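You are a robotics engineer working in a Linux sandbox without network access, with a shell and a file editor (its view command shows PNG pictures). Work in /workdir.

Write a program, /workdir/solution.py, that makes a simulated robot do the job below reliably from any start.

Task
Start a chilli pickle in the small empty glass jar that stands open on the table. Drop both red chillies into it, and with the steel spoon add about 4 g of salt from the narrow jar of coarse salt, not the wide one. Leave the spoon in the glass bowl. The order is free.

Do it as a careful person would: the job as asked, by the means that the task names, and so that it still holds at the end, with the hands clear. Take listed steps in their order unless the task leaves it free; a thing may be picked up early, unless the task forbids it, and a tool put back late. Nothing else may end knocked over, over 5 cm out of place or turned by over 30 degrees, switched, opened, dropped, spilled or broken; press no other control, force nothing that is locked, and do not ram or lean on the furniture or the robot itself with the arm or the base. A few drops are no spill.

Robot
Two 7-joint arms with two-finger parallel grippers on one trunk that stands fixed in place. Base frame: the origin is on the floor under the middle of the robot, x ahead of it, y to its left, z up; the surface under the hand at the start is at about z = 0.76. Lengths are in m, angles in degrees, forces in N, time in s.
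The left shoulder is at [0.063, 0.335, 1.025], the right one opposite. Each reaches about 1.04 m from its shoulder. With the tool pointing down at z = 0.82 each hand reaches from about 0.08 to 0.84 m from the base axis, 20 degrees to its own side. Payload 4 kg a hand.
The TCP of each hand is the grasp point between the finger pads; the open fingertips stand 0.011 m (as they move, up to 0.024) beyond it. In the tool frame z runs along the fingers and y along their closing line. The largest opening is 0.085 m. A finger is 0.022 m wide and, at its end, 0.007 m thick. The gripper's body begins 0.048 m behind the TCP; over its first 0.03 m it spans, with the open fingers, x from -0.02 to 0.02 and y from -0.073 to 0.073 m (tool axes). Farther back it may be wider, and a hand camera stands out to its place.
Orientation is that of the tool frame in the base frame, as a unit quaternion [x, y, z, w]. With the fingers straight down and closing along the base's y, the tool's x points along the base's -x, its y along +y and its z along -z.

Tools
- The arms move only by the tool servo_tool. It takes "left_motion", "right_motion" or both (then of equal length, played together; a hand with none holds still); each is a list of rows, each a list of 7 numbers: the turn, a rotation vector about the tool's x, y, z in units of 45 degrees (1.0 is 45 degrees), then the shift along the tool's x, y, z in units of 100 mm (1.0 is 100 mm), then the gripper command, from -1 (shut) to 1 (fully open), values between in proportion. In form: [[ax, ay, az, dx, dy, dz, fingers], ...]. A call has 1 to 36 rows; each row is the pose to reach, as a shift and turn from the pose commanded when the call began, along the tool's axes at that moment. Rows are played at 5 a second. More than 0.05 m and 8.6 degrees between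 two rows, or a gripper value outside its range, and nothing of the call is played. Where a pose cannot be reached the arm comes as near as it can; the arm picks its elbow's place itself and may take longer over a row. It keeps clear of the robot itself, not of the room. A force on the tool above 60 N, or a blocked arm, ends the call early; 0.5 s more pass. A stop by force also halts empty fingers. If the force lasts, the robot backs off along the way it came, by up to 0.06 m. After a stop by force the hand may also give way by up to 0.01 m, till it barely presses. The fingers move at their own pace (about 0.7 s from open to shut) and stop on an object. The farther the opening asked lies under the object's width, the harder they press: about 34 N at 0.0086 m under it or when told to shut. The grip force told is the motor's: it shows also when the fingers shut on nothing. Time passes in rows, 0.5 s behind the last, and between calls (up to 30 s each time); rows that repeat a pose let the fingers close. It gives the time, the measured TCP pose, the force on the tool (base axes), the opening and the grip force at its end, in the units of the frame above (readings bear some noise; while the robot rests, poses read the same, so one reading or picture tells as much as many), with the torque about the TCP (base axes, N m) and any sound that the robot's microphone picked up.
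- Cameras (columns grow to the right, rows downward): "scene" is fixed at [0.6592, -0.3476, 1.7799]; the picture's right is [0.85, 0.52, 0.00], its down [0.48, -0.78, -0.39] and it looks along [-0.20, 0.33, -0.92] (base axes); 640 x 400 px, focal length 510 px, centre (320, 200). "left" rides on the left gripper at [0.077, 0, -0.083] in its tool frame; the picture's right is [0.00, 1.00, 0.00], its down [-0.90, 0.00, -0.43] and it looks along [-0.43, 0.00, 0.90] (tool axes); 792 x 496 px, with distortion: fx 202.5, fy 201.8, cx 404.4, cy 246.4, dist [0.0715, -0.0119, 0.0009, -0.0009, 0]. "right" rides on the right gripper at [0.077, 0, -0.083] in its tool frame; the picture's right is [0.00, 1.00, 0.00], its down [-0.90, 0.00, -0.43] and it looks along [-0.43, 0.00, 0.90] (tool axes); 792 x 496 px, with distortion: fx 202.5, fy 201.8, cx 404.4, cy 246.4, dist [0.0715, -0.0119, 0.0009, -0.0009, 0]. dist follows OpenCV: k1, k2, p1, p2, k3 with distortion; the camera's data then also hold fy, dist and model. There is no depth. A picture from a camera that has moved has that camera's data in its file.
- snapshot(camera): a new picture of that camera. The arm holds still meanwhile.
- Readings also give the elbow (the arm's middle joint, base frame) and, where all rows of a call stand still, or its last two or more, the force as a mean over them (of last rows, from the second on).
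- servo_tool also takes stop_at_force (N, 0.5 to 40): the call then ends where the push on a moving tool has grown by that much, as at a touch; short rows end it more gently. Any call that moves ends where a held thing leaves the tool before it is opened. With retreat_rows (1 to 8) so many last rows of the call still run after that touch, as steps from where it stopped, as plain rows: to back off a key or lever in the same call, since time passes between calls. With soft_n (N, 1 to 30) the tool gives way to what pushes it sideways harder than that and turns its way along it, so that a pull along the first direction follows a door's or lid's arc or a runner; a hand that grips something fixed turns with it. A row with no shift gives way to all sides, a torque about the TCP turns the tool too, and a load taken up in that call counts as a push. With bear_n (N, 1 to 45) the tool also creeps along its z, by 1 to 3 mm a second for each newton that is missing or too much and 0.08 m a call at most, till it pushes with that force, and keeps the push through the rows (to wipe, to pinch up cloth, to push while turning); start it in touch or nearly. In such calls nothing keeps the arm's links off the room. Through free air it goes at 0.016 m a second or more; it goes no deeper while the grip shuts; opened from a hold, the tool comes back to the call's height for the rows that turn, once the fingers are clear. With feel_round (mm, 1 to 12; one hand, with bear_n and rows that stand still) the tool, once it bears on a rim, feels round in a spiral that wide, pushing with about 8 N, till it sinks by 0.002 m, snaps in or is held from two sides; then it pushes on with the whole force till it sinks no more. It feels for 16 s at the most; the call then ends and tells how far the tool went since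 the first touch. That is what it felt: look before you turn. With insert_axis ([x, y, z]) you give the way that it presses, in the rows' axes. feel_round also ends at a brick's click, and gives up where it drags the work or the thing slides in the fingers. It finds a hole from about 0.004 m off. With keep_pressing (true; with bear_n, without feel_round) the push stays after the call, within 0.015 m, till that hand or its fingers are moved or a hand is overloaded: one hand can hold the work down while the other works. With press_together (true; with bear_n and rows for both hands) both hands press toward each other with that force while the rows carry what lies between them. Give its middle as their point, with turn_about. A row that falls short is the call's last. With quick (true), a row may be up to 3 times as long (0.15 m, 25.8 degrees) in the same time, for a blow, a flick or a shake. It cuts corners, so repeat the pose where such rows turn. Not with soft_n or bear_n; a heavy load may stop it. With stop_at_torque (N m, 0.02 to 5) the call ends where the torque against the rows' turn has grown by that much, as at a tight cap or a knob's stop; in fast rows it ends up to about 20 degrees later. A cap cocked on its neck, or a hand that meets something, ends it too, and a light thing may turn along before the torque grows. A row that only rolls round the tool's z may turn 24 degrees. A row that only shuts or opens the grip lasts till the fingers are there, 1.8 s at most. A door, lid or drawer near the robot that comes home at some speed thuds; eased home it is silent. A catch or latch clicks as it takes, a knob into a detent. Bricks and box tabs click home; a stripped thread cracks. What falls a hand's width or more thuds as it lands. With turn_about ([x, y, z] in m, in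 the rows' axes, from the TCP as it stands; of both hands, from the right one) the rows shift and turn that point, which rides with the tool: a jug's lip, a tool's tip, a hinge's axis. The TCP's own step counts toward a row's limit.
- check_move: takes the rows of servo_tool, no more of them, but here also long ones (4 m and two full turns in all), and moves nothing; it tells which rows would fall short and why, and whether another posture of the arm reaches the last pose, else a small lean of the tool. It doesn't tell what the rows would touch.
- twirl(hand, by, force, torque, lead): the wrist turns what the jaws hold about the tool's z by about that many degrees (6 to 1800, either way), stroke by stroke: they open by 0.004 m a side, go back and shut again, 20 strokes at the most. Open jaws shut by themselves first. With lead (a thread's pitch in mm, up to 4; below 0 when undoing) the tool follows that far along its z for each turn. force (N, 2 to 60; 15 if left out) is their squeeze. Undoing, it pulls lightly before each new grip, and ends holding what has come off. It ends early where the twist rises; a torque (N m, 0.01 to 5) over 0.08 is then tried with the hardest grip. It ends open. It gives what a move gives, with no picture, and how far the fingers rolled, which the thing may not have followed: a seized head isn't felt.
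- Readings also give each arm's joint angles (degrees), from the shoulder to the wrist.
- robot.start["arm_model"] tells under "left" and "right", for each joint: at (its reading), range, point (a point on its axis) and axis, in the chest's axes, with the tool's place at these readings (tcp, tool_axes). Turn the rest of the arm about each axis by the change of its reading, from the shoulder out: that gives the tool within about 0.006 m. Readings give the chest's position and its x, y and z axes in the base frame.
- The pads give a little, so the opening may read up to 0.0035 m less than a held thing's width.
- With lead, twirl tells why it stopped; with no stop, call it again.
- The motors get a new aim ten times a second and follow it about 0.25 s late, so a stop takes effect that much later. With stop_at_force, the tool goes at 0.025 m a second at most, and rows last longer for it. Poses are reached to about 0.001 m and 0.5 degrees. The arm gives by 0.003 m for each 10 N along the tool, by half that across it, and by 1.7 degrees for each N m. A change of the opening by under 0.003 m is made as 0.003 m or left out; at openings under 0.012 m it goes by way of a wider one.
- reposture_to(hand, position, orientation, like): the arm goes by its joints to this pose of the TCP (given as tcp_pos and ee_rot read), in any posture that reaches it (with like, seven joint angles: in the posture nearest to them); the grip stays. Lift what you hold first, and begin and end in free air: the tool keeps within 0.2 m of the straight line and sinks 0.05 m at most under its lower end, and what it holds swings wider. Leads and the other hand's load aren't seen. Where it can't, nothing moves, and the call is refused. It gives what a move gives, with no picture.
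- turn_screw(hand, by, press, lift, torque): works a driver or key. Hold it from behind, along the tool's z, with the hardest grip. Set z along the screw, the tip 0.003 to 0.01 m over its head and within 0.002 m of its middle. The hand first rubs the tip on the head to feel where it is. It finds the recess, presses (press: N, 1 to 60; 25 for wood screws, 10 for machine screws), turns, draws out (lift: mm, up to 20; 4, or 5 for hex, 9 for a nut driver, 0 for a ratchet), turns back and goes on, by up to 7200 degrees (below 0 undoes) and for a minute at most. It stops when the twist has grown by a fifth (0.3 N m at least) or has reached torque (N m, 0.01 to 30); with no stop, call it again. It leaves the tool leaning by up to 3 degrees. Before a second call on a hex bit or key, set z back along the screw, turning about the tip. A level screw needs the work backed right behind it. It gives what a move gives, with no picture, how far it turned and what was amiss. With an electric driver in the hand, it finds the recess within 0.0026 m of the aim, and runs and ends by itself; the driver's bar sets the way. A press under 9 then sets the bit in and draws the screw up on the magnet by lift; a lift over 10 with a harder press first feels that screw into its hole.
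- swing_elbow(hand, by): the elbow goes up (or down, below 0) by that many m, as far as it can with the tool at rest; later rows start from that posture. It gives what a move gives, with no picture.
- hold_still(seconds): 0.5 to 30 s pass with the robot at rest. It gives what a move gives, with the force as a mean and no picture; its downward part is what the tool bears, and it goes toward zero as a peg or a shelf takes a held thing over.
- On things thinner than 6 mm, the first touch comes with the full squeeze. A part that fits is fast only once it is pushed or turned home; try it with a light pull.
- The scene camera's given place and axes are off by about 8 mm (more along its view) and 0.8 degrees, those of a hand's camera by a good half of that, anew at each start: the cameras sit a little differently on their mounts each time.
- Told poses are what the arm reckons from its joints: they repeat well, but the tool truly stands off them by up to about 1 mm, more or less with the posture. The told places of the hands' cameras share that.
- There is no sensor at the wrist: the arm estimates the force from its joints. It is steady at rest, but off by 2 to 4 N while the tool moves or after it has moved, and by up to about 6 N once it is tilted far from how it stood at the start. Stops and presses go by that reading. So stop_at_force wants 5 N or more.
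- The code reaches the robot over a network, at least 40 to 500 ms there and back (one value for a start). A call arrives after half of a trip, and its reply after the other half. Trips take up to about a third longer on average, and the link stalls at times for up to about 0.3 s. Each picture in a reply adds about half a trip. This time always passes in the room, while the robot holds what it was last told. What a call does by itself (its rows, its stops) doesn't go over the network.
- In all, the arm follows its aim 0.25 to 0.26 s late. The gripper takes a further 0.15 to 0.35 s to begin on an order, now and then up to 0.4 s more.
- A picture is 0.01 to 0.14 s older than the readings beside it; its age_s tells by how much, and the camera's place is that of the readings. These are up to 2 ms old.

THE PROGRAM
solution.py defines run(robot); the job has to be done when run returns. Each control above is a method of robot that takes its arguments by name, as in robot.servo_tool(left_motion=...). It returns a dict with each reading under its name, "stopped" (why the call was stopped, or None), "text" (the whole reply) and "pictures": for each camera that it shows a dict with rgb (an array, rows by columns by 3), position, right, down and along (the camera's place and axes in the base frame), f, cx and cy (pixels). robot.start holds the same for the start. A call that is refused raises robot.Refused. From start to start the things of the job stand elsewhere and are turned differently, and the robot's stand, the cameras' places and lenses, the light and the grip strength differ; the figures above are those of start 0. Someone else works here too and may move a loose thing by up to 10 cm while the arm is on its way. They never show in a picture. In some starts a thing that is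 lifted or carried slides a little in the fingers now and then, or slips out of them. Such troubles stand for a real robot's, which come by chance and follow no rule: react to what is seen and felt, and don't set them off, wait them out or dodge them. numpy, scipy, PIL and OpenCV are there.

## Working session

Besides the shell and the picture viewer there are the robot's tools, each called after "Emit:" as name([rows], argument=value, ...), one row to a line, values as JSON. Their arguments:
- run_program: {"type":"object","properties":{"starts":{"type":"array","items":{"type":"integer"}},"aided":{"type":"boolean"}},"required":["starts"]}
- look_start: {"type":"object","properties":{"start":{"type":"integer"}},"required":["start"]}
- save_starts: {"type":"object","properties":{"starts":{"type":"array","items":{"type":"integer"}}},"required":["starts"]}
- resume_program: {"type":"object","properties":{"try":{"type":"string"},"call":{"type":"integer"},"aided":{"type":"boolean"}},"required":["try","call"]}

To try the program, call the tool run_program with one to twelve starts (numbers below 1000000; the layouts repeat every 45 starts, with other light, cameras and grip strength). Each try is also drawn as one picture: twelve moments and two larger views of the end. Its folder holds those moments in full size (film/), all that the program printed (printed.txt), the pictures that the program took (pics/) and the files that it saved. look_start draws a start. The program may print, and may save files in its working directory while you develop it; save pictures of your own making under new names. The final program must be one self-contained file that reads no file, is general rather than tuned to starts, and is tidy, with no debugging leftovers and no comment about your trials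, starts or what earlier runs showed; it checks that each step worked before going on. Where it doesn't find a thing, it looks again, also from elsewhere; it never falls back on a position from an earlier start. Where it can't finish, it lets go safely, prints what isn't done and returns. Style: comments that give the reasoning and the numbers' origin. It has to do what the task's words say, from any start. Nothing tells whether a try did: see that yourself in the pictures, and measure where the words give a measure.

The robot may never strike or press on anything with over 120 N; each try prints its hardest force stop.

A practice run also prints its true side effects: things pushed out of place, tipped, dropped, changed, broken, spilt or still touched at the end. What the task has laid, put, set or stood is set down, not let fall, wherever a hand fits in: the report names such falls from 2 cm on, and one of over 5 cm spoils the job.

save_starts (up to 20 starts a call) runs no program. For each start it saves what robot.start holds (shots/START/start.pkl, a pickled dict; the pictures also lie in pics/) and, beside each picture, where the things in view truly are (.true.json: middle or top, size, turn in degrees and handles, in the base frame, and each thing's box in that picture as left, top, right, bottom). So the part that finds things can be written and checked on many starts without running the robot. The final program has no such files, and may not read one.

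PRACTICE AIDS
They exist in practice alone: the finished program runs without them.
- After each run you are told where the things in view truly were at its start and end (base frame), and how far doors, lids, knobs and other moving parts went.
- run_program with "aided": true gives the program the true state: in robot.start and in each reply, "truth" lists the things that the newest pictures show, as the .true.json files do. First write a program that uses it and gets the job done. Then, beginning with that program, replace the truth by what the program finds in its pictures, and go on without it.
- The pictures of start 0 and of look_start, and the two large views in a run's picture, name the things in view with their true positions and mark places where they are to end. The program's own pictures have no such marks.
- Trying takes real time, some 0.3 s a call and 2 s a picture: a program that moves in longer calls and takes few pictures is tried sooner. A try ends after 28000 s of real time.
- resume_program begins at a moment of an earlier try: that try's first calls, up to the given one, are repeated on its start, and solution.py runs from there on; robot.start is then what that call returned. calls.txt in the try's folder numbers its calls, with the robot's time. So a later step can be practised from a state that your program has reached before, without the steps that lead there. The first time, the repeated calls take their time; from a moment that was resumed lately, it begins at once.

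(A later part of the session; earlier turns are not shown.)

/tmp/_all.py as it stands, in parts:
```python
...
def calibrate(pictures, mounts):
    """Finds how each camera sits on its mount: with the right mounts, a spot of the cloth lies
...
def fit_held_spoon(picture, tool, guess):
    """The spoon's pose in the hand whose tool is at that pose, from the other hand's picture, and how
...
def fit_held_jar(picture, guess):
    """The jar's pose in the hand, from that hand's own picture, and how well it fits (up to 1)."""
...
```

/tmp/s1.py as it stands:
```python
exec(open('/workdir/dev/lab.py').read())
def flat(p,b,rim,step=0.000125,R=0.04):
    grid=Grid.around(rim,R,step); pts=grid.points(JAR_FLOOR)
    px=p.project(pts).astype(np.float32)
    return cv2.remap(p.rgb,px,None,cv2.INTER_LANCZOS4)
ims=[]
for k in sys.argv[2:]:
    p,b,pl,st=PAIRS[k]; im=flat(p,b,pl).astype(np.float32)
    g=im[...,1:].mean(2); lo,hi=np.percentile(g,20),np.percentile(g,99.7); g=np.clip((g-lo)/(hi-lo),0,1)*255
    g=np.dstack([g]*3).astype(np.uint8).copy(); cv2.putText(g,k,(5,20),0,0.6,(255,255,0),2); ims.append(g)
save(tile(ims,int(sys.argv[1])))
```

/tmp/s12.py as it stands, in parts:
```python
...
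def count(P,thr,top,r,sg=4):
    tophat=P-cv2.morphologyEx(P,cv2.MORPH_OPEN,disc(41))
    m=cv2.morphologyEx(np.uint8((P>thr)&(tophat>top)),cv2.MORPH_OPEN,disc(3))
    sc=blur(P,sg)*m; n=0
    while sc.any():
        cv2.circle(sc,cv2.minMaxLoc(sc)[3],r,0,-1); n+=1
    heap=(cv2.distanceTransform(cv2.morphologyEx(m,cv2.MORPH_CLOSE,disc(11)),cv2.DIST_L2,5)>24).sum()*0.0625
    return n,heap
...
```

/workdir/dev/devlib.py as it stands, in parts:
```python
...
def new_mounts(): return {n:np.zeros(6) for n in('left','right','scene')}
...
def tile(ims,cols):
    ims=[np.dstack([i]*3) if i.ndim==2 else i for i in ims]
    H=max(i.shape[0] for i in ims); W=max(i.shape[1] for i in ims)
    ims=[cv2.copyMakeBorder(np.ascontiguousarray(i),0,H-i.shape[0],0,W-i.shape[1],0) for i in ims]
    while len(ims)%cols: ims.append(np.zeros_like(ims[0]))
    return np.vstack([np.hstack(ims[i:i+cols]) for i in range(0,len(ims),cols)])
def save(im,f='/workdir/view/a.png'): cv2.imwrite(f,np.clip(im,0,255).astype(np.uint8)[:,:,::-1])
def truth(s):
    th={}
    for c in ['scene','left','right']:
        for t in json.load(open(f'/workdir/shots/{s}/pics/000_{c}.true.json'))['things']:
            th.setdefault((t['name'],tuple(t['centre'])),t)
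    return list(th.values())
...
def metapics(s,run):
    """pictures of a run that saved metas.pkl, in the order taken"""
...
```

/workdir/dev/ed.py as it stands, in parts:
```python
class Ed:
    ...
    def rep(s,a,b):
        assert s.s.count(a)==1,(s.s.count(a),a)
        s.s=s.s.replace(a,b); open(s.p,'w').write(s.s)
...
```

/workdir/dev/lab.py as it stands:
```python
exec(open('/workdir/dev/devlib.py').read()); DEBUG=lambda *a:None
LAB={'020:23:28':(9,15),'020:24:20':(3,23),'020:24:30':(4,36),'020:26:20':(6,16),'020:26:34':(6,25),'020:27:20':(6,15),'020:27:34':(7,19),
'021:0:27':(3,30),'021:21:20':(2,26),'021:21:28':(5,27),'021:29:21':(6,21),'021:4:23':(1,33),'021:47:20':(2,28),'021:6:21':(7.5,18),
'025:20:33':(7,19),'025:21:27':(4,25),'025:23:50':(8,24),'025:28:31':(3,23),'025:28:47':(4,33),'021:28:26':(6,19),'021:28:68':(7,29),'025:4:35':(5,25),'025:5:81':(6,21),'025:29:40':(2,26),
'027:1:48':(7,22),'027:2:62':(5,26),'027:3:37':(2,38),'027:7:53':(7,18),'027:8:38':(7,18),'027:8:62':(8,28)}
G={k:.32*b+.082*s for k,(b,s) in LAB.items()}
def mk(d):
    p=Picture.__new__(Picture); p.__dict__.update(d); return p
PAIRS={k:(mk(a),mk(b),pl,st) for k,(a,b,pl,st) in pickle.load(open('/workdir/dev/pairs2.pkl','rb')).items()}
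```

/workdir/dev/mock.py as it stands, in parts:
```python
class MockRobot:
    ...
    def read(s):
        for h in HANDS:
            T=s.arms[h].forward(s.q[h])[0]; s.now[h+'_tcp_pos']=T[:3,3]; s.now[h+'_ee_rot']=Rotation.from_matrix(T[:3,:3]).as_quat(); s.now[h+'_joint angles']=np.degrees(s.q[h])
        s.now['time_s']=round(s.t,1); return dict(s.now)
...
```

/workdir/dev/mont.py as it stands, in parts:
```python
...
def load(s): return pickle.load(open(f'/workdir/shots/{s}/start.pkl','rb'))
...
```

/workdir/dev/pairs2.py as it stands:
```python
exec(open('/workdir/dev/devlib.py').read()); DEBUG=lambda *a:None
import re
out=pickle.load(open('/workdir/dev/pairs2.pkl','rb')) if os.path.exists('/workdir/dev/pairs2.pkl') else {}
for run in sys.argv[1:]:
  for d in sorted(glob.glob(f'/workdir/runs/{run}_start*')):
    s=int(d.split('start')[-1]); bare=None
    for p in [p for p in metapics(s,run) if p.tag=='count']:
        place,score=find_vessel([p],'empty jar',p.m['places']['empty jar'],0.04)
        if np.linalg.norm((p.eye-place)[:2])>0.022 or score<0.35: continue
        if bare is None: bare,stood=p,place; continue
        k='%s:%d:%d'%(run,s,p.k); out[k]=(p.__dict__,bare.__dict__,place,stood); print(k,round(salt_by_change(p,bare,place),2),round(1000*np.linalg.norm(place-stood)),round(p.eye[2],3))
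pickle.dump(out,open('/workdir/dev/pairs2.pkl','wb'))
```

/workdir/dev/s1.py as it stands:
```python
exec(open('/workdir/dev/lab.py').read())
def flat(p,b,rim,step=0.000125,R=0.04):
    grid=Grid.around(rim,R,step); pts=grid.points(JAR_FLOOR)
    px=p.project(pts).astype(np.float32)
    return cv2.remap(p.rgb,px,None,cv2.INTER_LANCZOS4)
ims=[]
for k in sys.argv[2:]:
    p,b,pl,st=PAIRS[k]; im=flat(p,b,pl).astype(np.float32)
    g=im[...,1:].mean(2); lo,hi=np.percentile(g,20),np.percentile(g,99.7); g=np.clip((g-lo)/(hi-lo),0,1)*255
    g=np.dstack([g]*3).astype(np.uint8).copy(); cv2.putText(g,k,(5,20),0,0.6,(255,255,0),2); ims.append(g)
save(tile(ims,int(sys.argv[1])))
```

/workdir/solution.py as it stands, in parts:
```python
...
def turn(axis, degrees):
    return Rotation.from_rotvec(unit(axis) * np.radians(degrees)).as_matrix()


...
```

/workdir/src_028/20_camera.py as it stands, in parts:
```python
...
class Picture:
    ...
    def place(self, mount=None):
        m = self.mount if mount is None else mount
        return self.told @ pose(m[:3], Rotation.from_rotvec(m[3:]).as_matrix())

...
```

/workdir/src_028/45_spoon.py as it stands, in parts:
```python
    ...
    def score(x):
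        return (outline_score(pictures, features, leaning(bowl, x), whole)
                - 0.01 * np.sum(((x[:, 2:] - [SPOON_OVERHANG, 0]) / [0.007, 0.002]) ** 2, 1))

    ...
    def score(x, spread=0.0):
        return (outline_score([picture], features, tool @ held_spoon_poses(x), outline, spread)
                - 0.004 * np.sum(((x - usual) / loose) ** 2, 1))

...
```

Emit:
run_program(starts=[30,31,32,33], aided=false)

```text
start 30: the program ran to its end; ended at 384 s after 196 calls; force stops 0; side effects: none; picture: runs/031_start30/film.png
truly, at the start (base frame, m): chilli middle [0.382, 0.096, 0.763], turned 100.0 degrees; empty jar middle [0.635, -0.169, 0.819], turned 101.0 degrees; chilli middle [0.361, -0.235, 0.764], turned -99.0 degrees; spoon middle [0.683, 0.21, 0.8], turned 13.0 degrees; salt jar middle [0.913, 0.247, 0.821], turned 173.0 degrees; glass bowl middle [0.638, 0.208, 0.787], turned -90.0 degrees; chilli middle [0.509, -0.153, 0.764], turned -90.0 degrees; turmeric slice middle [0.497, -0.064, 0.767], turned 50.0 degrees; turmeric slice middle [0.519, -0.047, 0.773], turned -170.0 degrees; turmeric slice middle [0.526, -0.072, 0.769], turned -20.0 degrees; blue saucer middle [0.515, -0.055, 0.769], turned -90.0 degrees; turmeric slice middle [0.517, -0.05, 0.768], turned -90.0 degrees; turmeric slice middle [0.502, -0.03, 0.768], turned 120.0 degrees; chilli middle [0.509, -0.223, 0.763], turned -95.0 degrees; chilli middle [0.508, -0.285, 0.763], turned -89.0 degrees; ginger slice middle [0.499, 0.069, 0.768], turned -20.0 degrees
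truly, at the end (base frame, m): chilli middle [0.61, -0.224, 0.806], turned 70.0 degrees; empty jar middle [0.603, -0.215, 0.819], turned 99.0 degrees; chilli middle [0.612, -0.216, 0.793], turned -120.0 degrees; spoon middle [0.61, 0.18, 0.799], turned -138.0 degrees; salt jar middle [0.912, 0.248, 0.821], turned 174.0 degrees; glass bowl middle [0.639, 0.209, 0.787], turned -90.0 degrees; chilli middle [0.508, -0.285, 0.763], turned -89.0 degrees; chilli middle [0.509, -0.223, 0.763], turned -95.0 degrees; steel bowl middle [0.83, 0.495, 0.815], turned -90.0 degrees; chilli middle [0.509, -0.153, 0.764], turned -90.0 degrees; turmeric root middle [0.509, -0.384, 0.768], turned -90.0 degrees; leafy twig middle [0.634, 0.132, 0.766], turned -90.0 degrees; clay cup middle [0.725, 0.505, 0.78], turned -90.0 degrees; turmeric root middle [0.498, -0.431, 0.768], turned -90.0 degrees; turmeric slice middle [0.497, -0.064, 0.767], turned 50.0 degrees; turmeric slice middle [0.526, -0.072, 0.769], turned -20.0 degrees
In the jar: about 3.7 g of salt and 2 red chillies.

start 31: the program ran to its end; ended at 413 s after 195 calls; force stops 0; side effects: none; picture: runs/031_start31/film.png
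truly, at the start (base frame, m): chilli middle [0.271, 0.002, 0.763], turned -34.0 degrees; empty jar middle [0.726, -0.012, 0.819], turned -145.0 degrees; chilli middle [0.433, -0.331, 0.764], turned 27.0 degrees; spoon middle [0.733, 0.16, 0.8], turned 13.0 degrees; salt jar middle [0.877, 0.052, 0.821], turned -74.0 degrees; glass bowl middle [0.688, 0.158, 0.787], turned -90.0 degrees; candle middle [0.54, 0.165, 0.782], turned -90.0 degrees; ginger slice middle [0.554, 0.047, 0.773], turned -170.0 degrees; ginger slice middle [0.552, 0.048, 0.768], turned -90.0 degrees; ginger slice middle [0.549, 0.019, 0.768], turned -20.0 degrees; white saucer middle [0.565, 0.03, 0.769], turned -90.0 degrees
truly, at the end (base frame, m): chilli middle [0.721, 0.002, 0.797], turned -139.0 degrees; empty jar middle [0.719, -0.001, 0.819], turned -144.0 degrees; chilli middle [0.708, 0.008, 0.797], turned -35.0 degrees; spoon middle [0.675, 0.12, 0.799], turned -113.0 degrees; salt jar middle [0.875, 0.054, 0.821], turned -73.0 degrees; glass bowl middle [0.689, 0.159, 0.787], turned -90.0 degrees; turmeric slice middle [0.569, -0.097, 0.773], turned -170.0 degrees; turmeric slice middle [0.567, -0.1, 0.768], turned -90.0 degrees; turmeric slice middle [0.552, -0.08, 0.768], turned 120.0 degrees; turmeric slice middle [0.576, -0.122, 0.769], turned -20.0 degrees; blue saucer middle [0.565, -0.105, 0.769], turned -90.0 degrees; ginger slice middle [0.577, 0.009, 0.767], turned 50.0 degrees; turmeric slice middle [0.547, -0.114, 0.767], turned 50.0 degrees; ginger slice middle [0.549, 0.019, 0.768], turned -20.0 degrees; white saucer middle [0.565, 0.03, 0.769], turned -90.0 degrees; ginger slice middle [0.583, 0.04, 0.768], turned 120.0 degrees
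In the jar: about 4.3 g of salt and 2 red chillies.

start 32: the program ran to its end; ended at 419 s after 195 calls; force stops 0; side effects: none; picture: runs/031_start32/film.png
truly, at the start (base frame, m): chilli middle [0.323, -0.14, 0.763], turned -106.0 degrees; empty jar middle [0.687, -0.052, 0.819], turned 5.0 degrees; chilli middle [0.252, 0.025, 0.764], turned -13.0 degrees; spoon middle [0.683, 0.21, 0.8], turned 13.0 degrees; salt jar middle [0.937, 0.243, 0.821], turned -178.0 degrees; glass bowl middle [0.638, 0.208, 0.787], turned -90.0 degrees; candle middle [0.49, 0.215, 0.782], turned -90.0 degrees; turmeric slice middle [0.497, -0.064, 0.767], turned 50.0 degrees; turmeric slice middle [0.519, -0.047, 0.773], turned -170.0 degrees; chilli middle [0.509, -0.153, 0.764], turned -90.0 degrees; ginger slice middle [0.504, 0.098, 0.773], turned -170.0 degrees; turmeric slice middle [0.526, -0.072, 0.769], turned -20.0 degrees; turmeric slice middle [0.517, -0.05, 0.768], turned -90.0 degrees; blue saucer middle [0.515, -0.055, 0.769], turned -90.0 degrees; ginger slice middle [0.502, 0.098, 0.768], turned -90.0 degrees; turmeric slice middle [0.502, -0.03, 0.768], turned 120.0 degrees
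truly, at the end (base frame, m): chilli middle [0.694, -0.02, 0.797], turned -86.0 degrees; empty jar middle [0.696, -0.021, 0.819], turned 2.0 degrees; chilli middle [0.699, -0.023, 0.792], turned -169.0 degrees; spoon middle [0.618, 0.177, 0.799], turned -123.0 degrees; salt jar middle [0.939, 0.242, 0.821], turned -175.0 degrees; glass bowl middle [0.641, 0.211, 0.787], turned -91.0 degrees; turmeric slice middle [0.519, -0.047, 0.773], turned -170.0 degrees; turmeric slice middle [0.526, -0.072, 0.769], turned -20.0 degrees; turmeric slice middle [0.517, -0.05, 0.768], turned -90.0 degrees; blue saucer middle [0.515, -0.055, 0.769], turned -90.0 degrees; turmeric slice middle [0.497, -0.064, 0.767], turned 50.0 degrees; turmeric slice middle [0.502, -0.03, 0.768], turned 120.0 degrees; chilli middle [0.509, -0.153, 0.764], turned -90.0 degrees; ginger slice middle [0.527, 0.059, 0.767], turned 50.0 degrees; chilli middle [0.509, -0.223, 0.763], turned -95.0 degrees; ginger slice middle [0.499, 0.069, 0.768], turned -20.0 degrees
In the jar: about 4.1 g of salt and 2 red chillies.

start 33: the program ran to its end; ended at 411 s after 208 calls; force stops 0; side effects: none; picture: runs/031_start33/film.png
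truly, at the start (base frame, m): chilli middle [0.301, 0.016, 0.763], turned -97.0 degrees; empty jar middle [0.709, -0.013, 0.819], turned -167.0 degrees; chilli middle [0.347, -0.257, 0.764], turned -94.0 degrees; spoon middle [0.733, 0.16, 0.8], turned 13.0 degrees; salt jar middle [1.001, 0.281, 0.821], turned 104.0 degrees; glass bowl middle [0.688, 0.158, 0.787], turned -90.0 degrees; turmeric slice middle [0.547, -0.114, 0.767], turned 50.0 degrees; turmeric slice middle [0.569, -0.097, 0.773], turned -170.0 degrees; turmeric slice middle [0.552, -0.08, 0.768], turned 120.0 degrees; turmeric slice middle [0.567, -0.1, 0.768], turned -90.0 degrees; blue saucer middle [0.565, -0.105, 0.769], turned -90.0 degrees; turmeric slice middle [0.576, -0.122, 0.769], turned -20.0 degrees; chilli middle [0.559, -0.203, 0.764], turned -90.0 degrees; chilli middle [0.559, -0.273, 0.763], turned -95.0 degrees; ginger slice middle [0.549, 0.019, 0.768], turned -20.0 degrees; ginger slice middle [0.577, 0.009, 0.767], turned 50.0 degrees
truly, at the end (base frame, m): chilli middle [0.688, -0.061, 0.808], turned -159.0 degrees; empty jar middle [0.674, -0.058, 0.819], turned 177.0 degrees; chilli middle [0.682, -0.043, 0.803], turned -137.0 degrees; spoon middle [0.652, 0.136, 0.8], turned -136.0 degrees; salt jar middle [1.001, 0.281, 0.821], turned 111.0 degrees; glass bowl middle [0.689, 0.159, 0.787], turned -90.0 degrees; turmeric slice middle [0.566, -0.096, 0.773], turned -170.0 degrees; turmeric slice middle [0.573, -0.122, 0.769], turned -20.0 degrees; turmeric slice middle [0.564, -0.099, 0.768], turned -90.0 degrees; turmeric slice middle [0.544, -0.113, 0.767], turned 50.0 degrees; blue saucer middle [0.562, -0.104, 0.769], turned -90.0 degrees; turmeric slice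 middle [0.549, -0.079, 0.768], turned 120.0 degrees; steel bowl middle [0.88, 0.445, 0.815], turned -90.0 degrees; chilli middle [0.559, -0.203, 0.764], turned -90.0 degrees; ginger slice middle [0.577, 0.009, 0.767], turned 50.0 degrees; ginger slice middle [0.549, 0.019, 0.768], turned -20.0 degrees
In the jar: about 4.0 g of salt and 2 red chillies.
```

```bash
cd /workdir; for s in 30 31 32 33; do echo "=== $s"; grep -E "MISHAP|SOMEONE|SALT|counted|STEP|REFUSED|BARRED|dab|closely|LOAD|dropped " runs/031_start$s/log.txt | grep -v "pic " | cut -c1-200; cat runs/031_start$s/printed.txt; done; python3 dev/pairs2.py 031
```

```text
=== 30
STEP look over the table 16.0 None
   SOMEONE moved empty jar [-0.032 -0.044  0.   ]
STEP stand the pickle jar on clean cloth 46.8 None
   LOAD False 0.08 125.5
   LOAD True 2.55 131.3
   LOAD True 4.77 137.0
   LOAD False 0.52 142.2
   LOAD True 3.5 147.6
   counted 2.46 alike 1.00 (change 2.46 colour 2.47)
   SALT load 3.50 spooned 3.50 total 2.67 165.1
   LOAD False 0.09 173.8
   LOAD True 2.16 179.4
   LOAD False 0.09 185.0
   LOAD True 0.78 190.3
   LOAD True 1.02 195.9
   counted 3.53 alike 1.00 (change 3.61 colour 3.42)
   SALT load 1.02 spooned 4.53 total 3.57 212.8
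   LOAD False 0.09 221.5
   LOAD True 0.94 226.9
   LOAD False 0.09 232.4
   LOAD True 1.03 237.8
   LOAD False 0.09 243.3
   LOAD True 0.43 248.7
   counted 3.62 alike 1.00 (change 3.69 colour 3.52)
   SALT load 0.43 spooned 4.96 total 3.70 265.3
STEP add the salt 265.3 None
STEP put the salt jar back 290.7 None
STEP leave the spoon in the glass bowl 309.3 None
STEP keep the pickle jar still 309.3 None
   dropped 415 []
   dropped 848 []
STEP drop both red chillies in 365.0 None
STEP leave the salt jar in its place 374.4 None
STEP leave the pickle jar in its place 383.5 None
STEP clear the hands 383.5 None
In the jar: about 3.7 g of salt and 2 red chillies.
=== 31
STEP look over the table 18.4 None
   dab 0 [-6.  0.] left [] come [[13.0, 13.0]] []
   dab 1 [-6.  0.] left [[13.0, 13.0]] come [] []
   dab 2 [-6.  0.] left [] come [[-8.0, -36.0]] []
   dab 3 [-6. 12.] left [] come [] []
STEP stand the pickle jar on clean cloth 94.0 None
   LOAD False 0.0 199.5
   LOAD True 3.33 206.0
   counted 3.42 alike 1.00 (change 3.43 colour 3.42)
   SALT load 3.33 spooned 3.33 total 3.41 227.3
   LOAD False 0.0 237.9
   LOAD True 0.48 244.2
   counted 4.43 alike 1.00 (change 4.53 colour 4.28)
   SALT load 0.48 spooned 3.81 total 4.32 264.1
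STEP add the salt 264.1 None
STEP put the salt jar back 294.7 None
STEP leave the spoon in the glass bowl 314.9 None
STEP keep the pickle jar still 314.9 None
   dropped 454 []
   dropped 789 []
STEP drop both red chillies in 384.0 None
STEP leave the salt jar in its place 397.0 None
STEP leave the pickle jar in its place 412.1 None
STEP clear the hands 412.1 None
In the jar: about 4.3 g of salt and 2 red chillies.
=== 32
   closely 2 [0.9374 0.2425 0.8835] 0.53 []
STEP look over the table 45.3 None
   dab 0 [ 0. -0.] left [] come [[-19.0, -8.0], [34.0, -16.0]] []
   dab 1 [12. 27.] left [] come [[18.0, 47.0]] []
   dab 2 [ 9. 30.] left [] come [] []
STEP stand the pickle jar on clean cloth 104.0 None
   LOAD False 0.0 197.8
   LOAD True 2.83 204.2
   counted 3.26 alike 1.00 (change 3.28 colour 3.23)
   SALT load 2.83 spooned 2.83 total 3.17 226.5
   LOAD False 0.0 237.7
   LOAD True 0.74 244.1
   counted 4.14 alike 1.00 (change 4.18 colour 4.08)
   SALT load 0.74 spooned 3.57 total 4.10 264.7
STEP add the salt 264.7 None
STEP put the salt jar back 297.8 None
STEP leave the spoon in the glass bowl 320.2 None
STEP keep the pickle jar still 320.2 None
   dropped 533 []
   dropped 900 []
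STEP drop both red chillies in 396.5 None
STEP leave the salt jar in its place 408.3 None
STEP leave the pickle jar in its place 417.9 None
STEP clear the hands 417.9 None
In the jar: about 4.1 g of salt and 2 red chillies.
=== 33
   closely 2 [1.0011 0.2813 0.8835] 0.59 []
STEP look over the table 39.5 None
   SOMEONE moved empty jar [-0.034 -0.042  0.   ]
   dab 0 [ 0. -0.] left [] come [] []
STEP stand the pickle jar on clean cloth 98.9 None
   LOAD False 0.08 192.1
   LOAD True 4.31 198.1
   LOAD False 1.66 203.3
   LOAD True 2.9 209.1
   counted 3.35 alike 1.00 (change 3.36 colour 3.33)
   SALT load 2.90 spooned 2.90 total 3.26 227.7
   LOAD False 0.1 237.0
   LOAD True 0.55 243.0
   counted 4.08 alike 1.00 (change 4.02 colour 4.18)
   SALT load 0.55 spooned 3.45 total 4.03 261.3
STEP add the salt 261.3 None
STEP put the salt jar back 295.9 None
STEP leave the spoon in the glass bowl 321.4 None
STEP keep the pickle jar still 321.4 None
   dropped 496 []
   dropped 924 []
STEP drop both red chillies in 391.9 None
STEP leave the salt jar in its place 402.0 None
STEP leave the pickle jar in its place 410.6 None
STEP clear the hands 410.6 None
In the jar: about 4.0 g of salt and 2 red chillies.
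031:30:30 2.46 0 0.999
031:30:40 3.61 0 0.998
031:30:51 3.69 0 0.998
031:31:37 3.43 0 1.0
031:31:44 4.53 0 1.0
031:32:37 3.28 0 1.0
031:32:44 4.18 0 1.0
031:33:47 3.36 0 1.0
031:33:54 4.02 0 1.0
```

View /workdir/runs/031_start30/film.png

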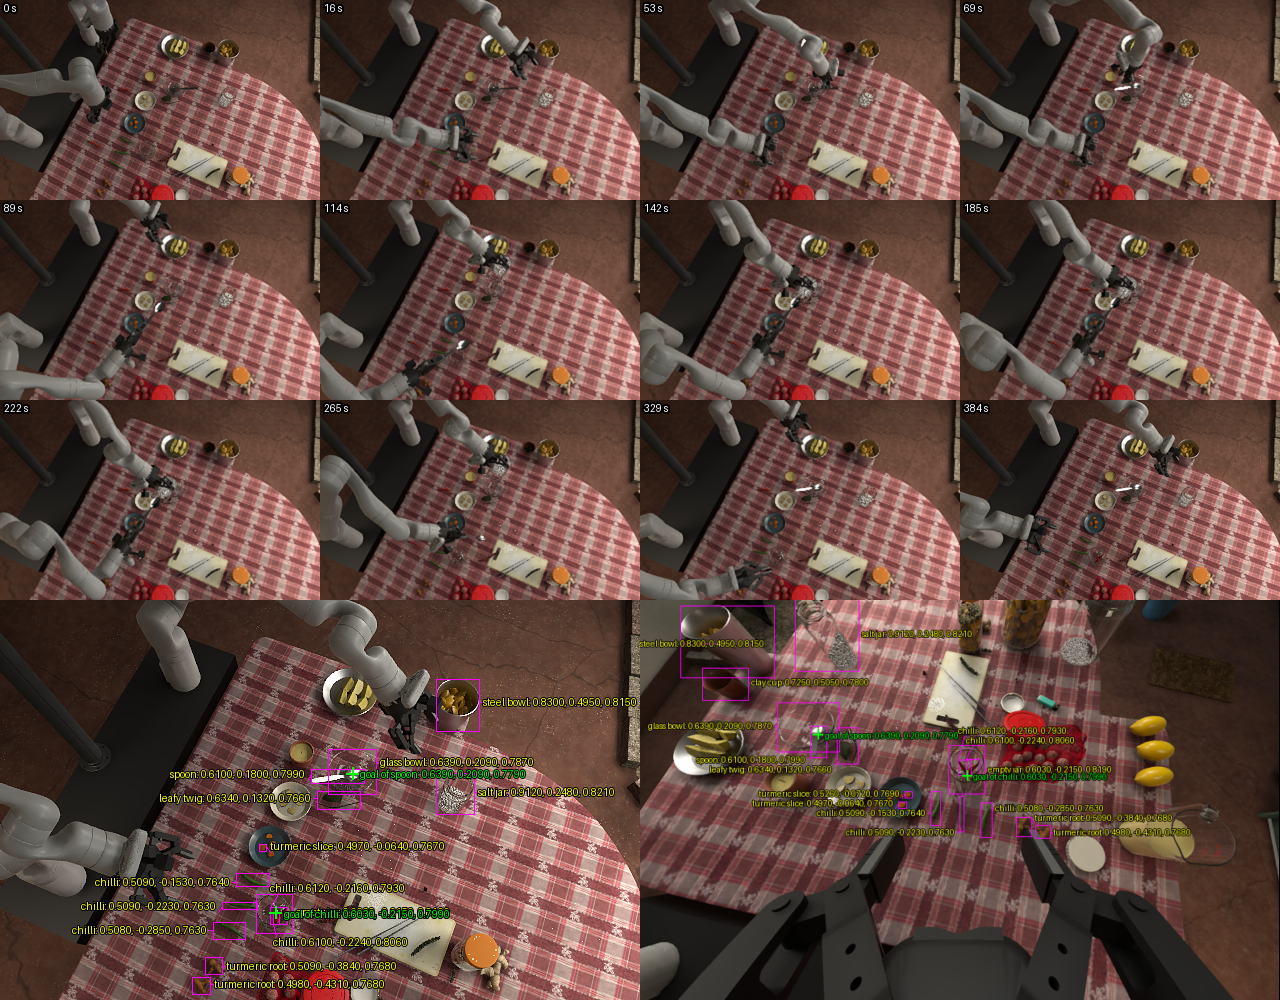

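```bash
cd /workdir && python3 dev/s1.py 2 031:30:51 031:31:44 031:32:44 031:33:54
```

```text
(no output)
```

View /workdir/view/a.png

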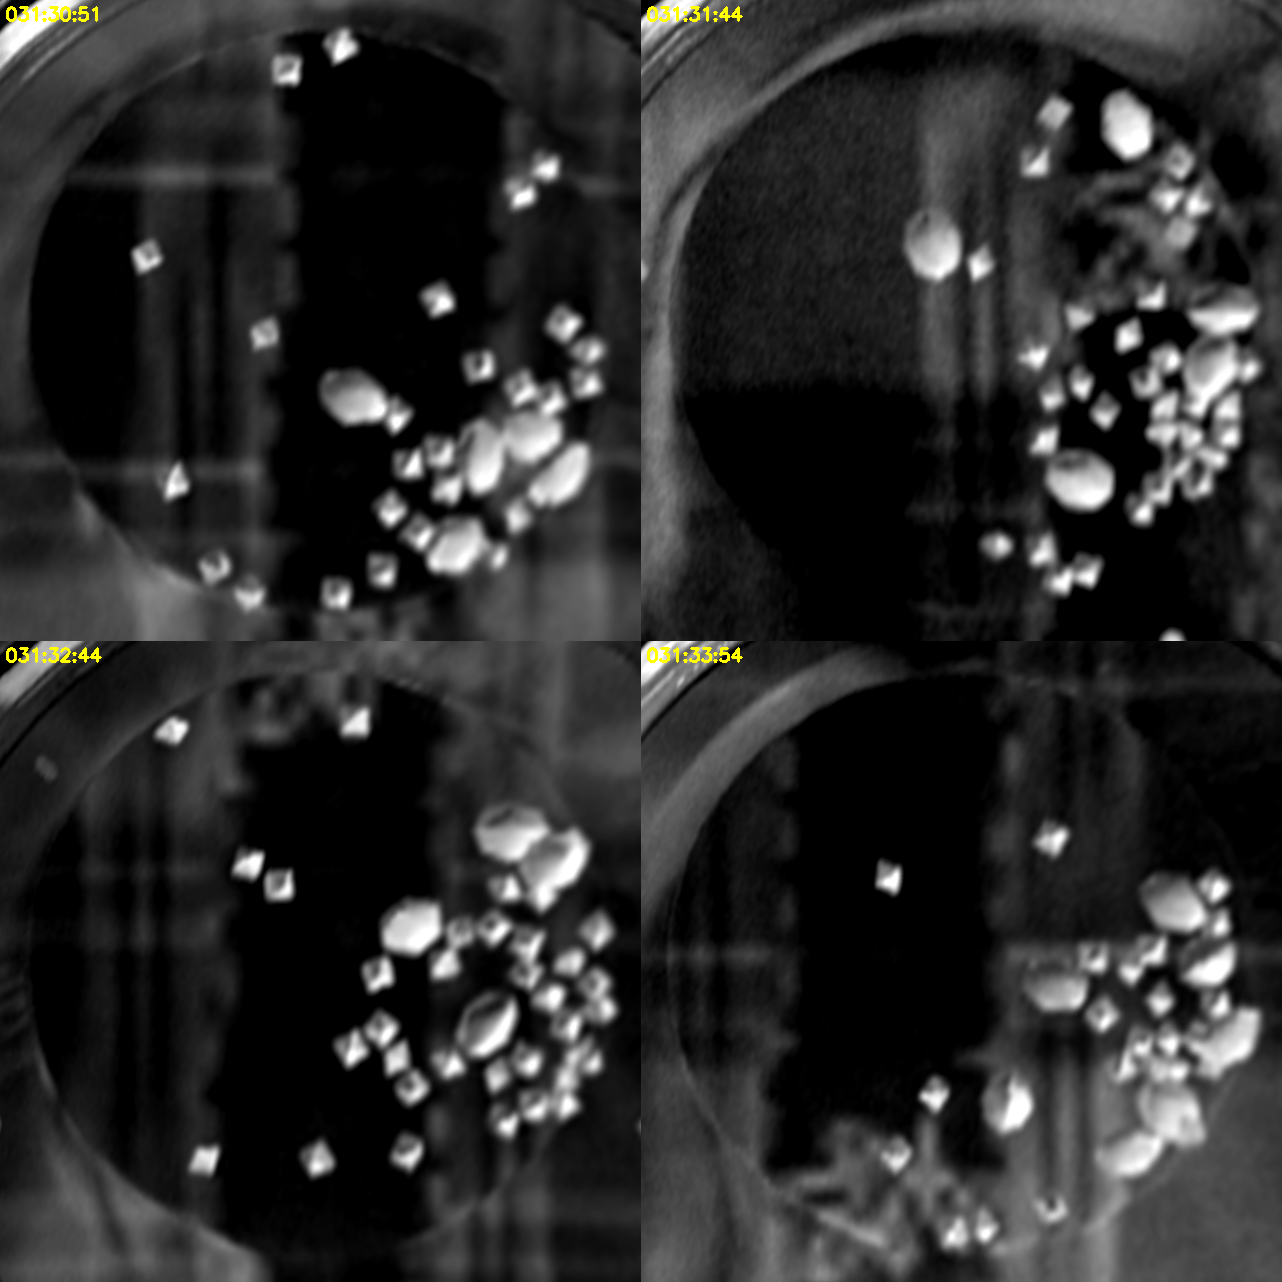

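```bash
cd /workdir && python3 dev/strip.py solution.py && cp solution.py dev/final_v1.py && python3 -m pyflakes solution.py; python3 -m pycodestyle --max-line-length=120 solution.py | head -20; grep -n -B3 "^# -------" solution.py | head -80; grep -n -i -E "start [0-9]|trial|run [0-9]|debug|earlier" solution.py
```

```text
unused local survey layer
2299 lines; longest 120 ; over 130: 0 ; over 120: 0
106-    return np.asarray(centre) + radius * (np.outer(np.cos(t), R[:, 0]) + np.outer(np.sin(t), R[:, 1]))
107-
108-
109:# ---------------------------------------------------------------- cameras
--
285-    return agreeing
286-
287-
288:# ---------------------------------------------------------------- the arms and what is in their way
--
666-
667-
668-
669:# ---------------------------------------------------------------- finding the things
--
1100-    return float(0.0041 * area + (1.87e-5 if heaped else 1.0e-5) * area ** 2)
1101-
1102-
1103:# ---------------------------------------------------------------- handling and looking
--
1373-        return self.come_to(hand, name, options, opening=0.085)[1]
1374-
1375-
1376:# ---------------------------------------------------------------- keeping the jars in their places
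--
1531-        self.settle(hand, name)
1532-
1533-
1534:# ---------------------------------------------------------------- the salt
--
2051-            self.look_for_spoon()
2052-
2053-
2054:# ---------------------------------------------------------------- the chillies
262:        trial = dict(zip(names, (x * spread).reshape(-1, 6)))
267:                T = p.place(trial[p.name])
853:        trials = np.vstack([best, best + spread * random.standard_normal((tries, len(best)))])
854:        top = trials[np.argsort(-score(trials))[:tries // 12]]
952:    trials = np.array([[*turn([0, 1, 0], more) @ (guess[:3, 3] + up * guess[:3, 2] + out * guess[:3, 0]), lean + more]
955:    starts, rough = [[*guess[:3, 3], lean]], lines(trials)
957:        starts.append(trials[np.argmax(rough)])
958:        rough[np.all(np.abs(trials - starts[-1]) < [0.0015, 1, 0.0015, 2.5], 1)] = -1
python3.13: No module named pyflakes
python3.13: No module named pycodestyle
```

```bash
cd /workdir && python3 - <<'E'
exec(open('/workdir/dev/devlib.py').read())
for s in (16,18,25):
    st=pickle.load(open(f'shots/{s}/start.pkl','rb'))
    print(s, st['chest position'], st['chest axes'])
    for t in truth(s):
        if t['name'] in('chilli','empty jar','salt jar','glass bowl','spoon'):
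            c=np.array(t['centre']); print('  ',t['name'],c,[round(np.linalg.norm(c-[0.063,y,1.025]),3) for y in(0.335,-0.335)],{k:v for k,v in t.items() if k not in('name','centre','box')})
ims=[cv2.imread(f'shots/{s}/pics/000_scene.png')[:,:,::-1] for s in (16,18,25,2)]
save(tile(ims,2))
E
```

```text
16 [-0.0, 0.0002, 1.0248] [[1.0, 0.0, 0.0], [0.0, 1.0, 0.0], [0.0, 0.0, 1.0]]
   chilli [ 0.981 -0.609  0.763] [np.float64(1.343), np.float64(0.993)] {'size': [0.02, 0.094, 0.01], 'yaw': 102.0, 'tilt': 41, 'foot_top_z': [0.749, 0.778]}
   empty jar [ 0.999 -0.22   0.819] [np.float64(1.108), np.float64(0.965)] {'size': [0.08, 0.08, 0.118], 'yaw': 1.0, 'tilt': 0, 'foot_top_z': [0.76, 0.878]}
   chilli [ 1.193 -0.643  0.764] [np.float64(1.517), np.float64(1.2)] {'size': [0.02, 0.094, 0.01], 'yaw': 99.0, 'tilt': 15, 'foot_top_z': [0.753, 0.774]}
   spoon [ 0.84  -0.217  0.8  ] [np.float64(0.979), np.float64(0.817)] {'size': [0.168, 0.037, 0.014], 'yaw': 103.0, 'tilt': 25, 'foot_top_z': [0.757, 0.843]}
   salt jar [0.982 0.174 0.821] [np.float64(0.955), np.float64(1.07)] {'size': [0.076, 0.076, 0.123], 'yaw': 164.0, 'tilt': 0, 'foot_top_z': [0.76, 0.883]}
   glass bowl [ 0.842 -0.262  0.787] [np.float64(1.01), np.float64(0.818)] {'size': [0.129, 0.127, 0.053], 'yaw': 0.0, 'tilt': 0, 'foot_top_z': [0.76, 0.813]}
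18 [-0.0, 0.0001, 1.0247] [[1.0, 0.0004, 0.0], [-0.0004, 1.0, 0.0], [0.0, 0.0, 1.0]]
   chilli [ 0.618 -0.205  0.763] [np.float64(0.817), np.float64(0.627)] {'size': [0.02, 0.094, 0.01], 'yaw': -62.0, 'tilt': 41, 'foot_top_z': [0.749, 0.778]}
   empty jar [0.996 0.13  0.819] [np.float64(0.977), np.float64(1.063)] {'size': [0.08, 0.08, 0.118], 'yaw': -10.0, 'tilt': 0, 'foot_top_z': [0.76, 0.878]}
   chilli [ 0.835 -0.459  0.764] [np.float64(1.138), np.float64(0.824)] {'size': [0.02, 0.094, 0.01], 'yaw': 97.0, 'tilt': 15, 'foot_top_z': [0.753, 0.774]}
   spoon [0.794 0.172 0.8  ] [np.float64(0.782), np.float64(0.918)] {'size': [0.168, 0.037, 0.014], 'yaw': 58.0, 'tilt': 25, 'foot_top_z': [0.757, 0.843]}
   salt jar [1.008 0.481 0.821] [np.float64(0.978), np.float64(1.265)] {'size': [0.076, 0.076, 0.123], 'yaw': 98.0, 'tilt': 0, 'foot_top_z': [0.76, 0.883]}
   glass bowl [0.764 0.139 0.787] [np.float64(0.766), np.float64(0.879)] {'size': [0.129, 0.127, 0.053], 'yaw': -45.0, 'tilt': 0, 'foot_top_z': [0.76, 0.813]}
25 [0.0001, -0.0002, 1.0249] [[1.0, 0.0, 0.0], [0.0, 1.0, 0.0], [0.0, 0.0, 1.0]]
   chilli [ 1.16  -0.54   0.763] [np.float64(1.427), np.float64(1.146)] {'size': [0.02, 0.094, 0.01], 'yaw': 140.0, 'tilt': 41, 'foot_top_z': [0.749, 0.778]}
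   empty jar [ 0.992 -0.015  0.819] [np.float64(1.014), np.float64(1.004)] {'size': [0.08, 0.08, 0.118], 'yaw': -85.0, 'tilt': 0, 'foot_top_z': [0.76, 0.878]}
   chilli [ 1.377 -0.496  0.764] [np.float64(1.576), np.float64(1.349)] {'size': [0.02, 0.094, 0.01], 'yaw': -66.0, 'tilt': 15, 'foot_top_z': [0.753, 0.774]}
   spoon [ 0.84  -0.117  0.8  ] [np.float64(0.927), np.float64(0.838)] {'size': [0.168, 0.037, 0.014], 'yaw': 103.0, 'tilt': 25, 'foot_top_z': [0.757, 0.843]}
   salt jar [0.87  0.256 0.821] [np.float64(0.836), np.float64(1.021)] {'size': [0.076, 0.076, 0.123], 'yaw': 0.0, 'tilt': 0, 'foot_top_z': [0.76, 0.883]}
   glass bowl [ 0.842 -0.162  0.787] [np.float64(0.954), np.float64(0.833)] {'size': [0.129, 0.127, 0.053], 'yaw': 0.0, 'tilt': 0, 'foot_top_z': [0.76, 0.813]}
```

View /workdir/view/a.png

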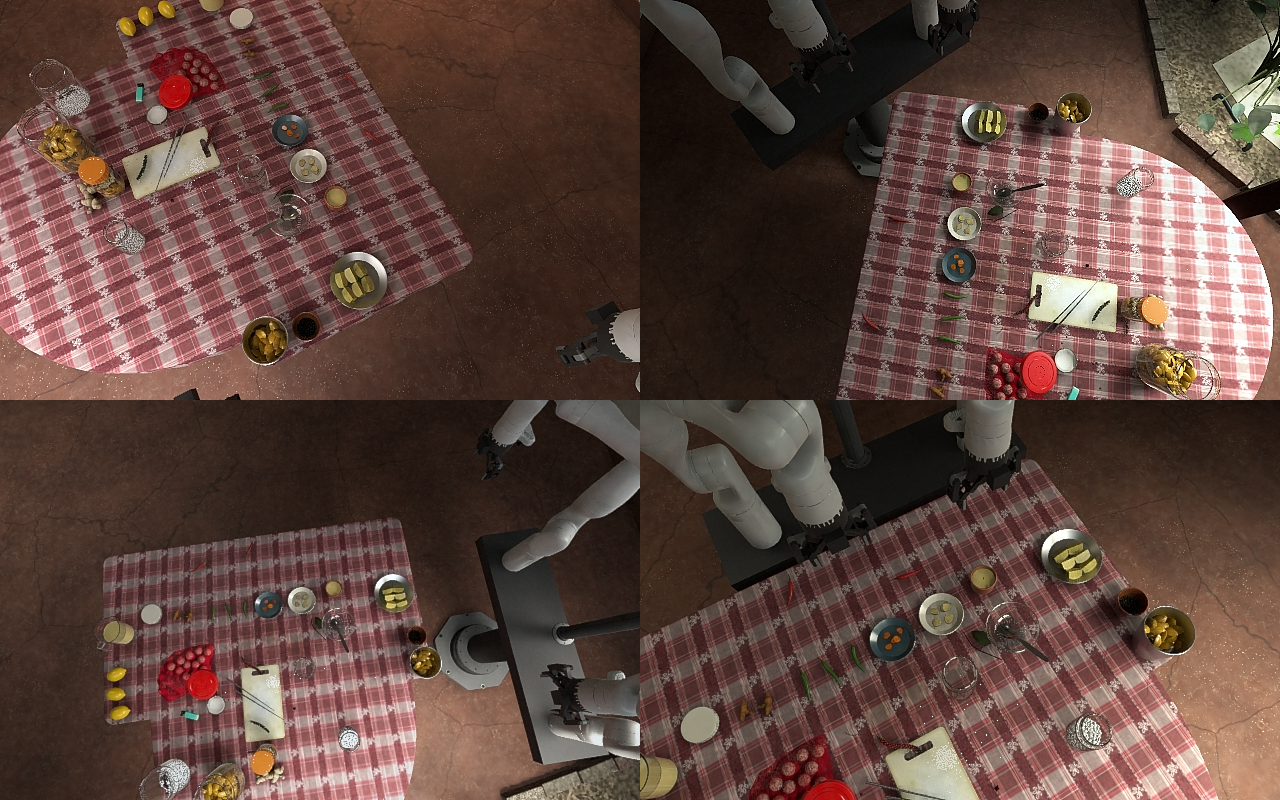

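```bash
cd /workdir && sed -i 's/\btrials\b/guesses/g' src/47_jar.py && python3 - <<'E'
exec(open('/workdir/dev/ed.py').read())
e=Ed('src/45_spoon.py')
e.rep('''        trials = np.vstack([best, best + spread * random.standard_normal((tries, len(best)))])
        top = trials[np.argsort(-score(trials))[:tries // 12]]''','''        samples = np.vstack([best, best + spread * random.standard_normal((tries, len(best)))])
        top = samples[np.argsort(-score(samples))[:tries // 12]]''')
e=Ed('src/20_camera.py')
e.rep("trial = dict(zip(","guess = dict(zip(")
e.rep("p.place(trial[p.name])","p.place(guess[p.name])")
s=open('src/30_arms.py').read().rstrip('\n')+'\n'; open('src/30_arms.py','w').write(s)
e=Ed('src/47_jar.py')
e.rep('''    guesses = np.array([[*turn([0, 1, 0], more) @ (guess[:3, 3] + up * guess[:3, 2] + out * guess[:3, 0]), lean + more]
                       for more in np.arange(-16, 16.1, 1) for up in np.arange(-0.022, 0.0101, 0.001)
                       for out in np.arange(-0.006, 0.0061, 0.002)])''','''    slips = np.array([[*turn([0, 1, 0], more) @ (guess[:3, 3] + up * guess[:3, 2] + out * guess[:3, 0]), lean + more]
                      for more in np.arange(-16, 16.1, 1) for up in np.arange(-0.022, 0.0101, 0.001)
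                      for out in np.arange(-0.006, 0.0061, 0.002)])''')
E
sed -i 's/\bguesses\b/slips/g' src/47_jar.py; sed -n 40,52p src/47_jar.py; python3 dev/strip.py solution.py && cp solution.py dev/final_v1.py; python3 - <<'E'
import re
s=open('/workdir/solution.py').read()
print([s[:m.start()].count('\n') for m in re.finditer(r'\n\n\n\n',s)], [i for i,l in enumerate(s.split('\n'),1) if l!=l.rstrip()])
E
Q=1 python3 dev/t.py exp/none.py 1 2>&1 | tail -3; python3 dev/strip.py solution.py; cmp solution.py dev/final_v1.py
```

```text
    # A jar that slides turns about the pads, which lie at the TCP, and moves along its axis or out of them.
    lean = np.degrees(np.arctan2(-guess[2, 2], guess[0, 2]))
    slips = np.array([[*turn([0, 1, 0], more) @ (guess[:3, 3] + up * guess[:3, 2] + out * guess[:3, 0]), lean + more]
                      for more in np.arange(-16, 16.1, 1) for up in np.arange(-0.022, 0.0101, 0.001)
                      for out in np.arange(-0.006, 0.0061, 0.002)])
    starts, rough = [[*guess[:3, 3], lean]], lines(slips)
    for _ in range(6):
        starts.append(slips[np.argmax(rough)])
        rough[np.all(np.abs(slips - starts[-1]) < [0.0015, 1, 0.0015, 2.5], 1)] = -1

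    def score(x):
        return (edges(x) + lines(x)) / 2
unused local survey layer
2298 lines; longest 120 ; over 130: 0 ; over 120: 0
[] []
== start 1
In the jar: about 4.0 g of salt and 2 red chillies.
t 308 reposes 0 pics 65 cpu 11.5
unused local survey layer
2298 lines; longest 120 ; over 130: 0 ; over 120: 0
```

```bash
cd /workdir && python3 - <<'E'
exec(open('/workdir/dev/devlib.py').read())
P=metapics(30,'031')
for p in P:
    if 'see_held_jar' in p.m['chain']: fit_held_jar(p,p.m['in_hand']['left']); break
for p in P:
    if 'weigh_by_eye' in p.m['chain']: fit_held_spoon(p,p.m['tools']['right'],p.m['in_hand']['right']); break
m=new_mounts()
for p in P[:6]: p.mount=m[p.name]
print(calibrate(P[:6],m),m)
E
grep -m2 -E "held jar" runs/031_start30/log.txt
```

```text
   held jar [ 0.0666  0.0001 -0.0223 20.7086] 0.49 [0.49, 0.26, 0.49, 0.42, 0.42, 0.16, 0.37]
   held spoon 0.07 [ 0.0013 -0.0001 -0.0144 -0.2711 -0.4155] 0.41 [0.0005 0.0051 0.1536]
821 {'left': array([ 0.0016049 ,  0.00407281,  0.00587904,  0.010687  ,  0.00142024, -0.00638147]), 'right': array([ 0.00274973, -0.00270787, -0.00177526, -0.00983628, -0.00566921, -0.00174025]), 'scene': array([0., 0., 0., 0., 0., 0.])}
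   held jar [ 0.0666  0.0001 -0.0223 20.7086] 0.49 [0.49, 0.26, 0.49, 0.42, 0.42, 0.16, 0.37]
   held jar [ 0.0673  0.0002 -0.0222 20.9787] 0.45 [0.45, 0.45, 0.45, 0.45, 0.19, 0.3, 0.31]
```

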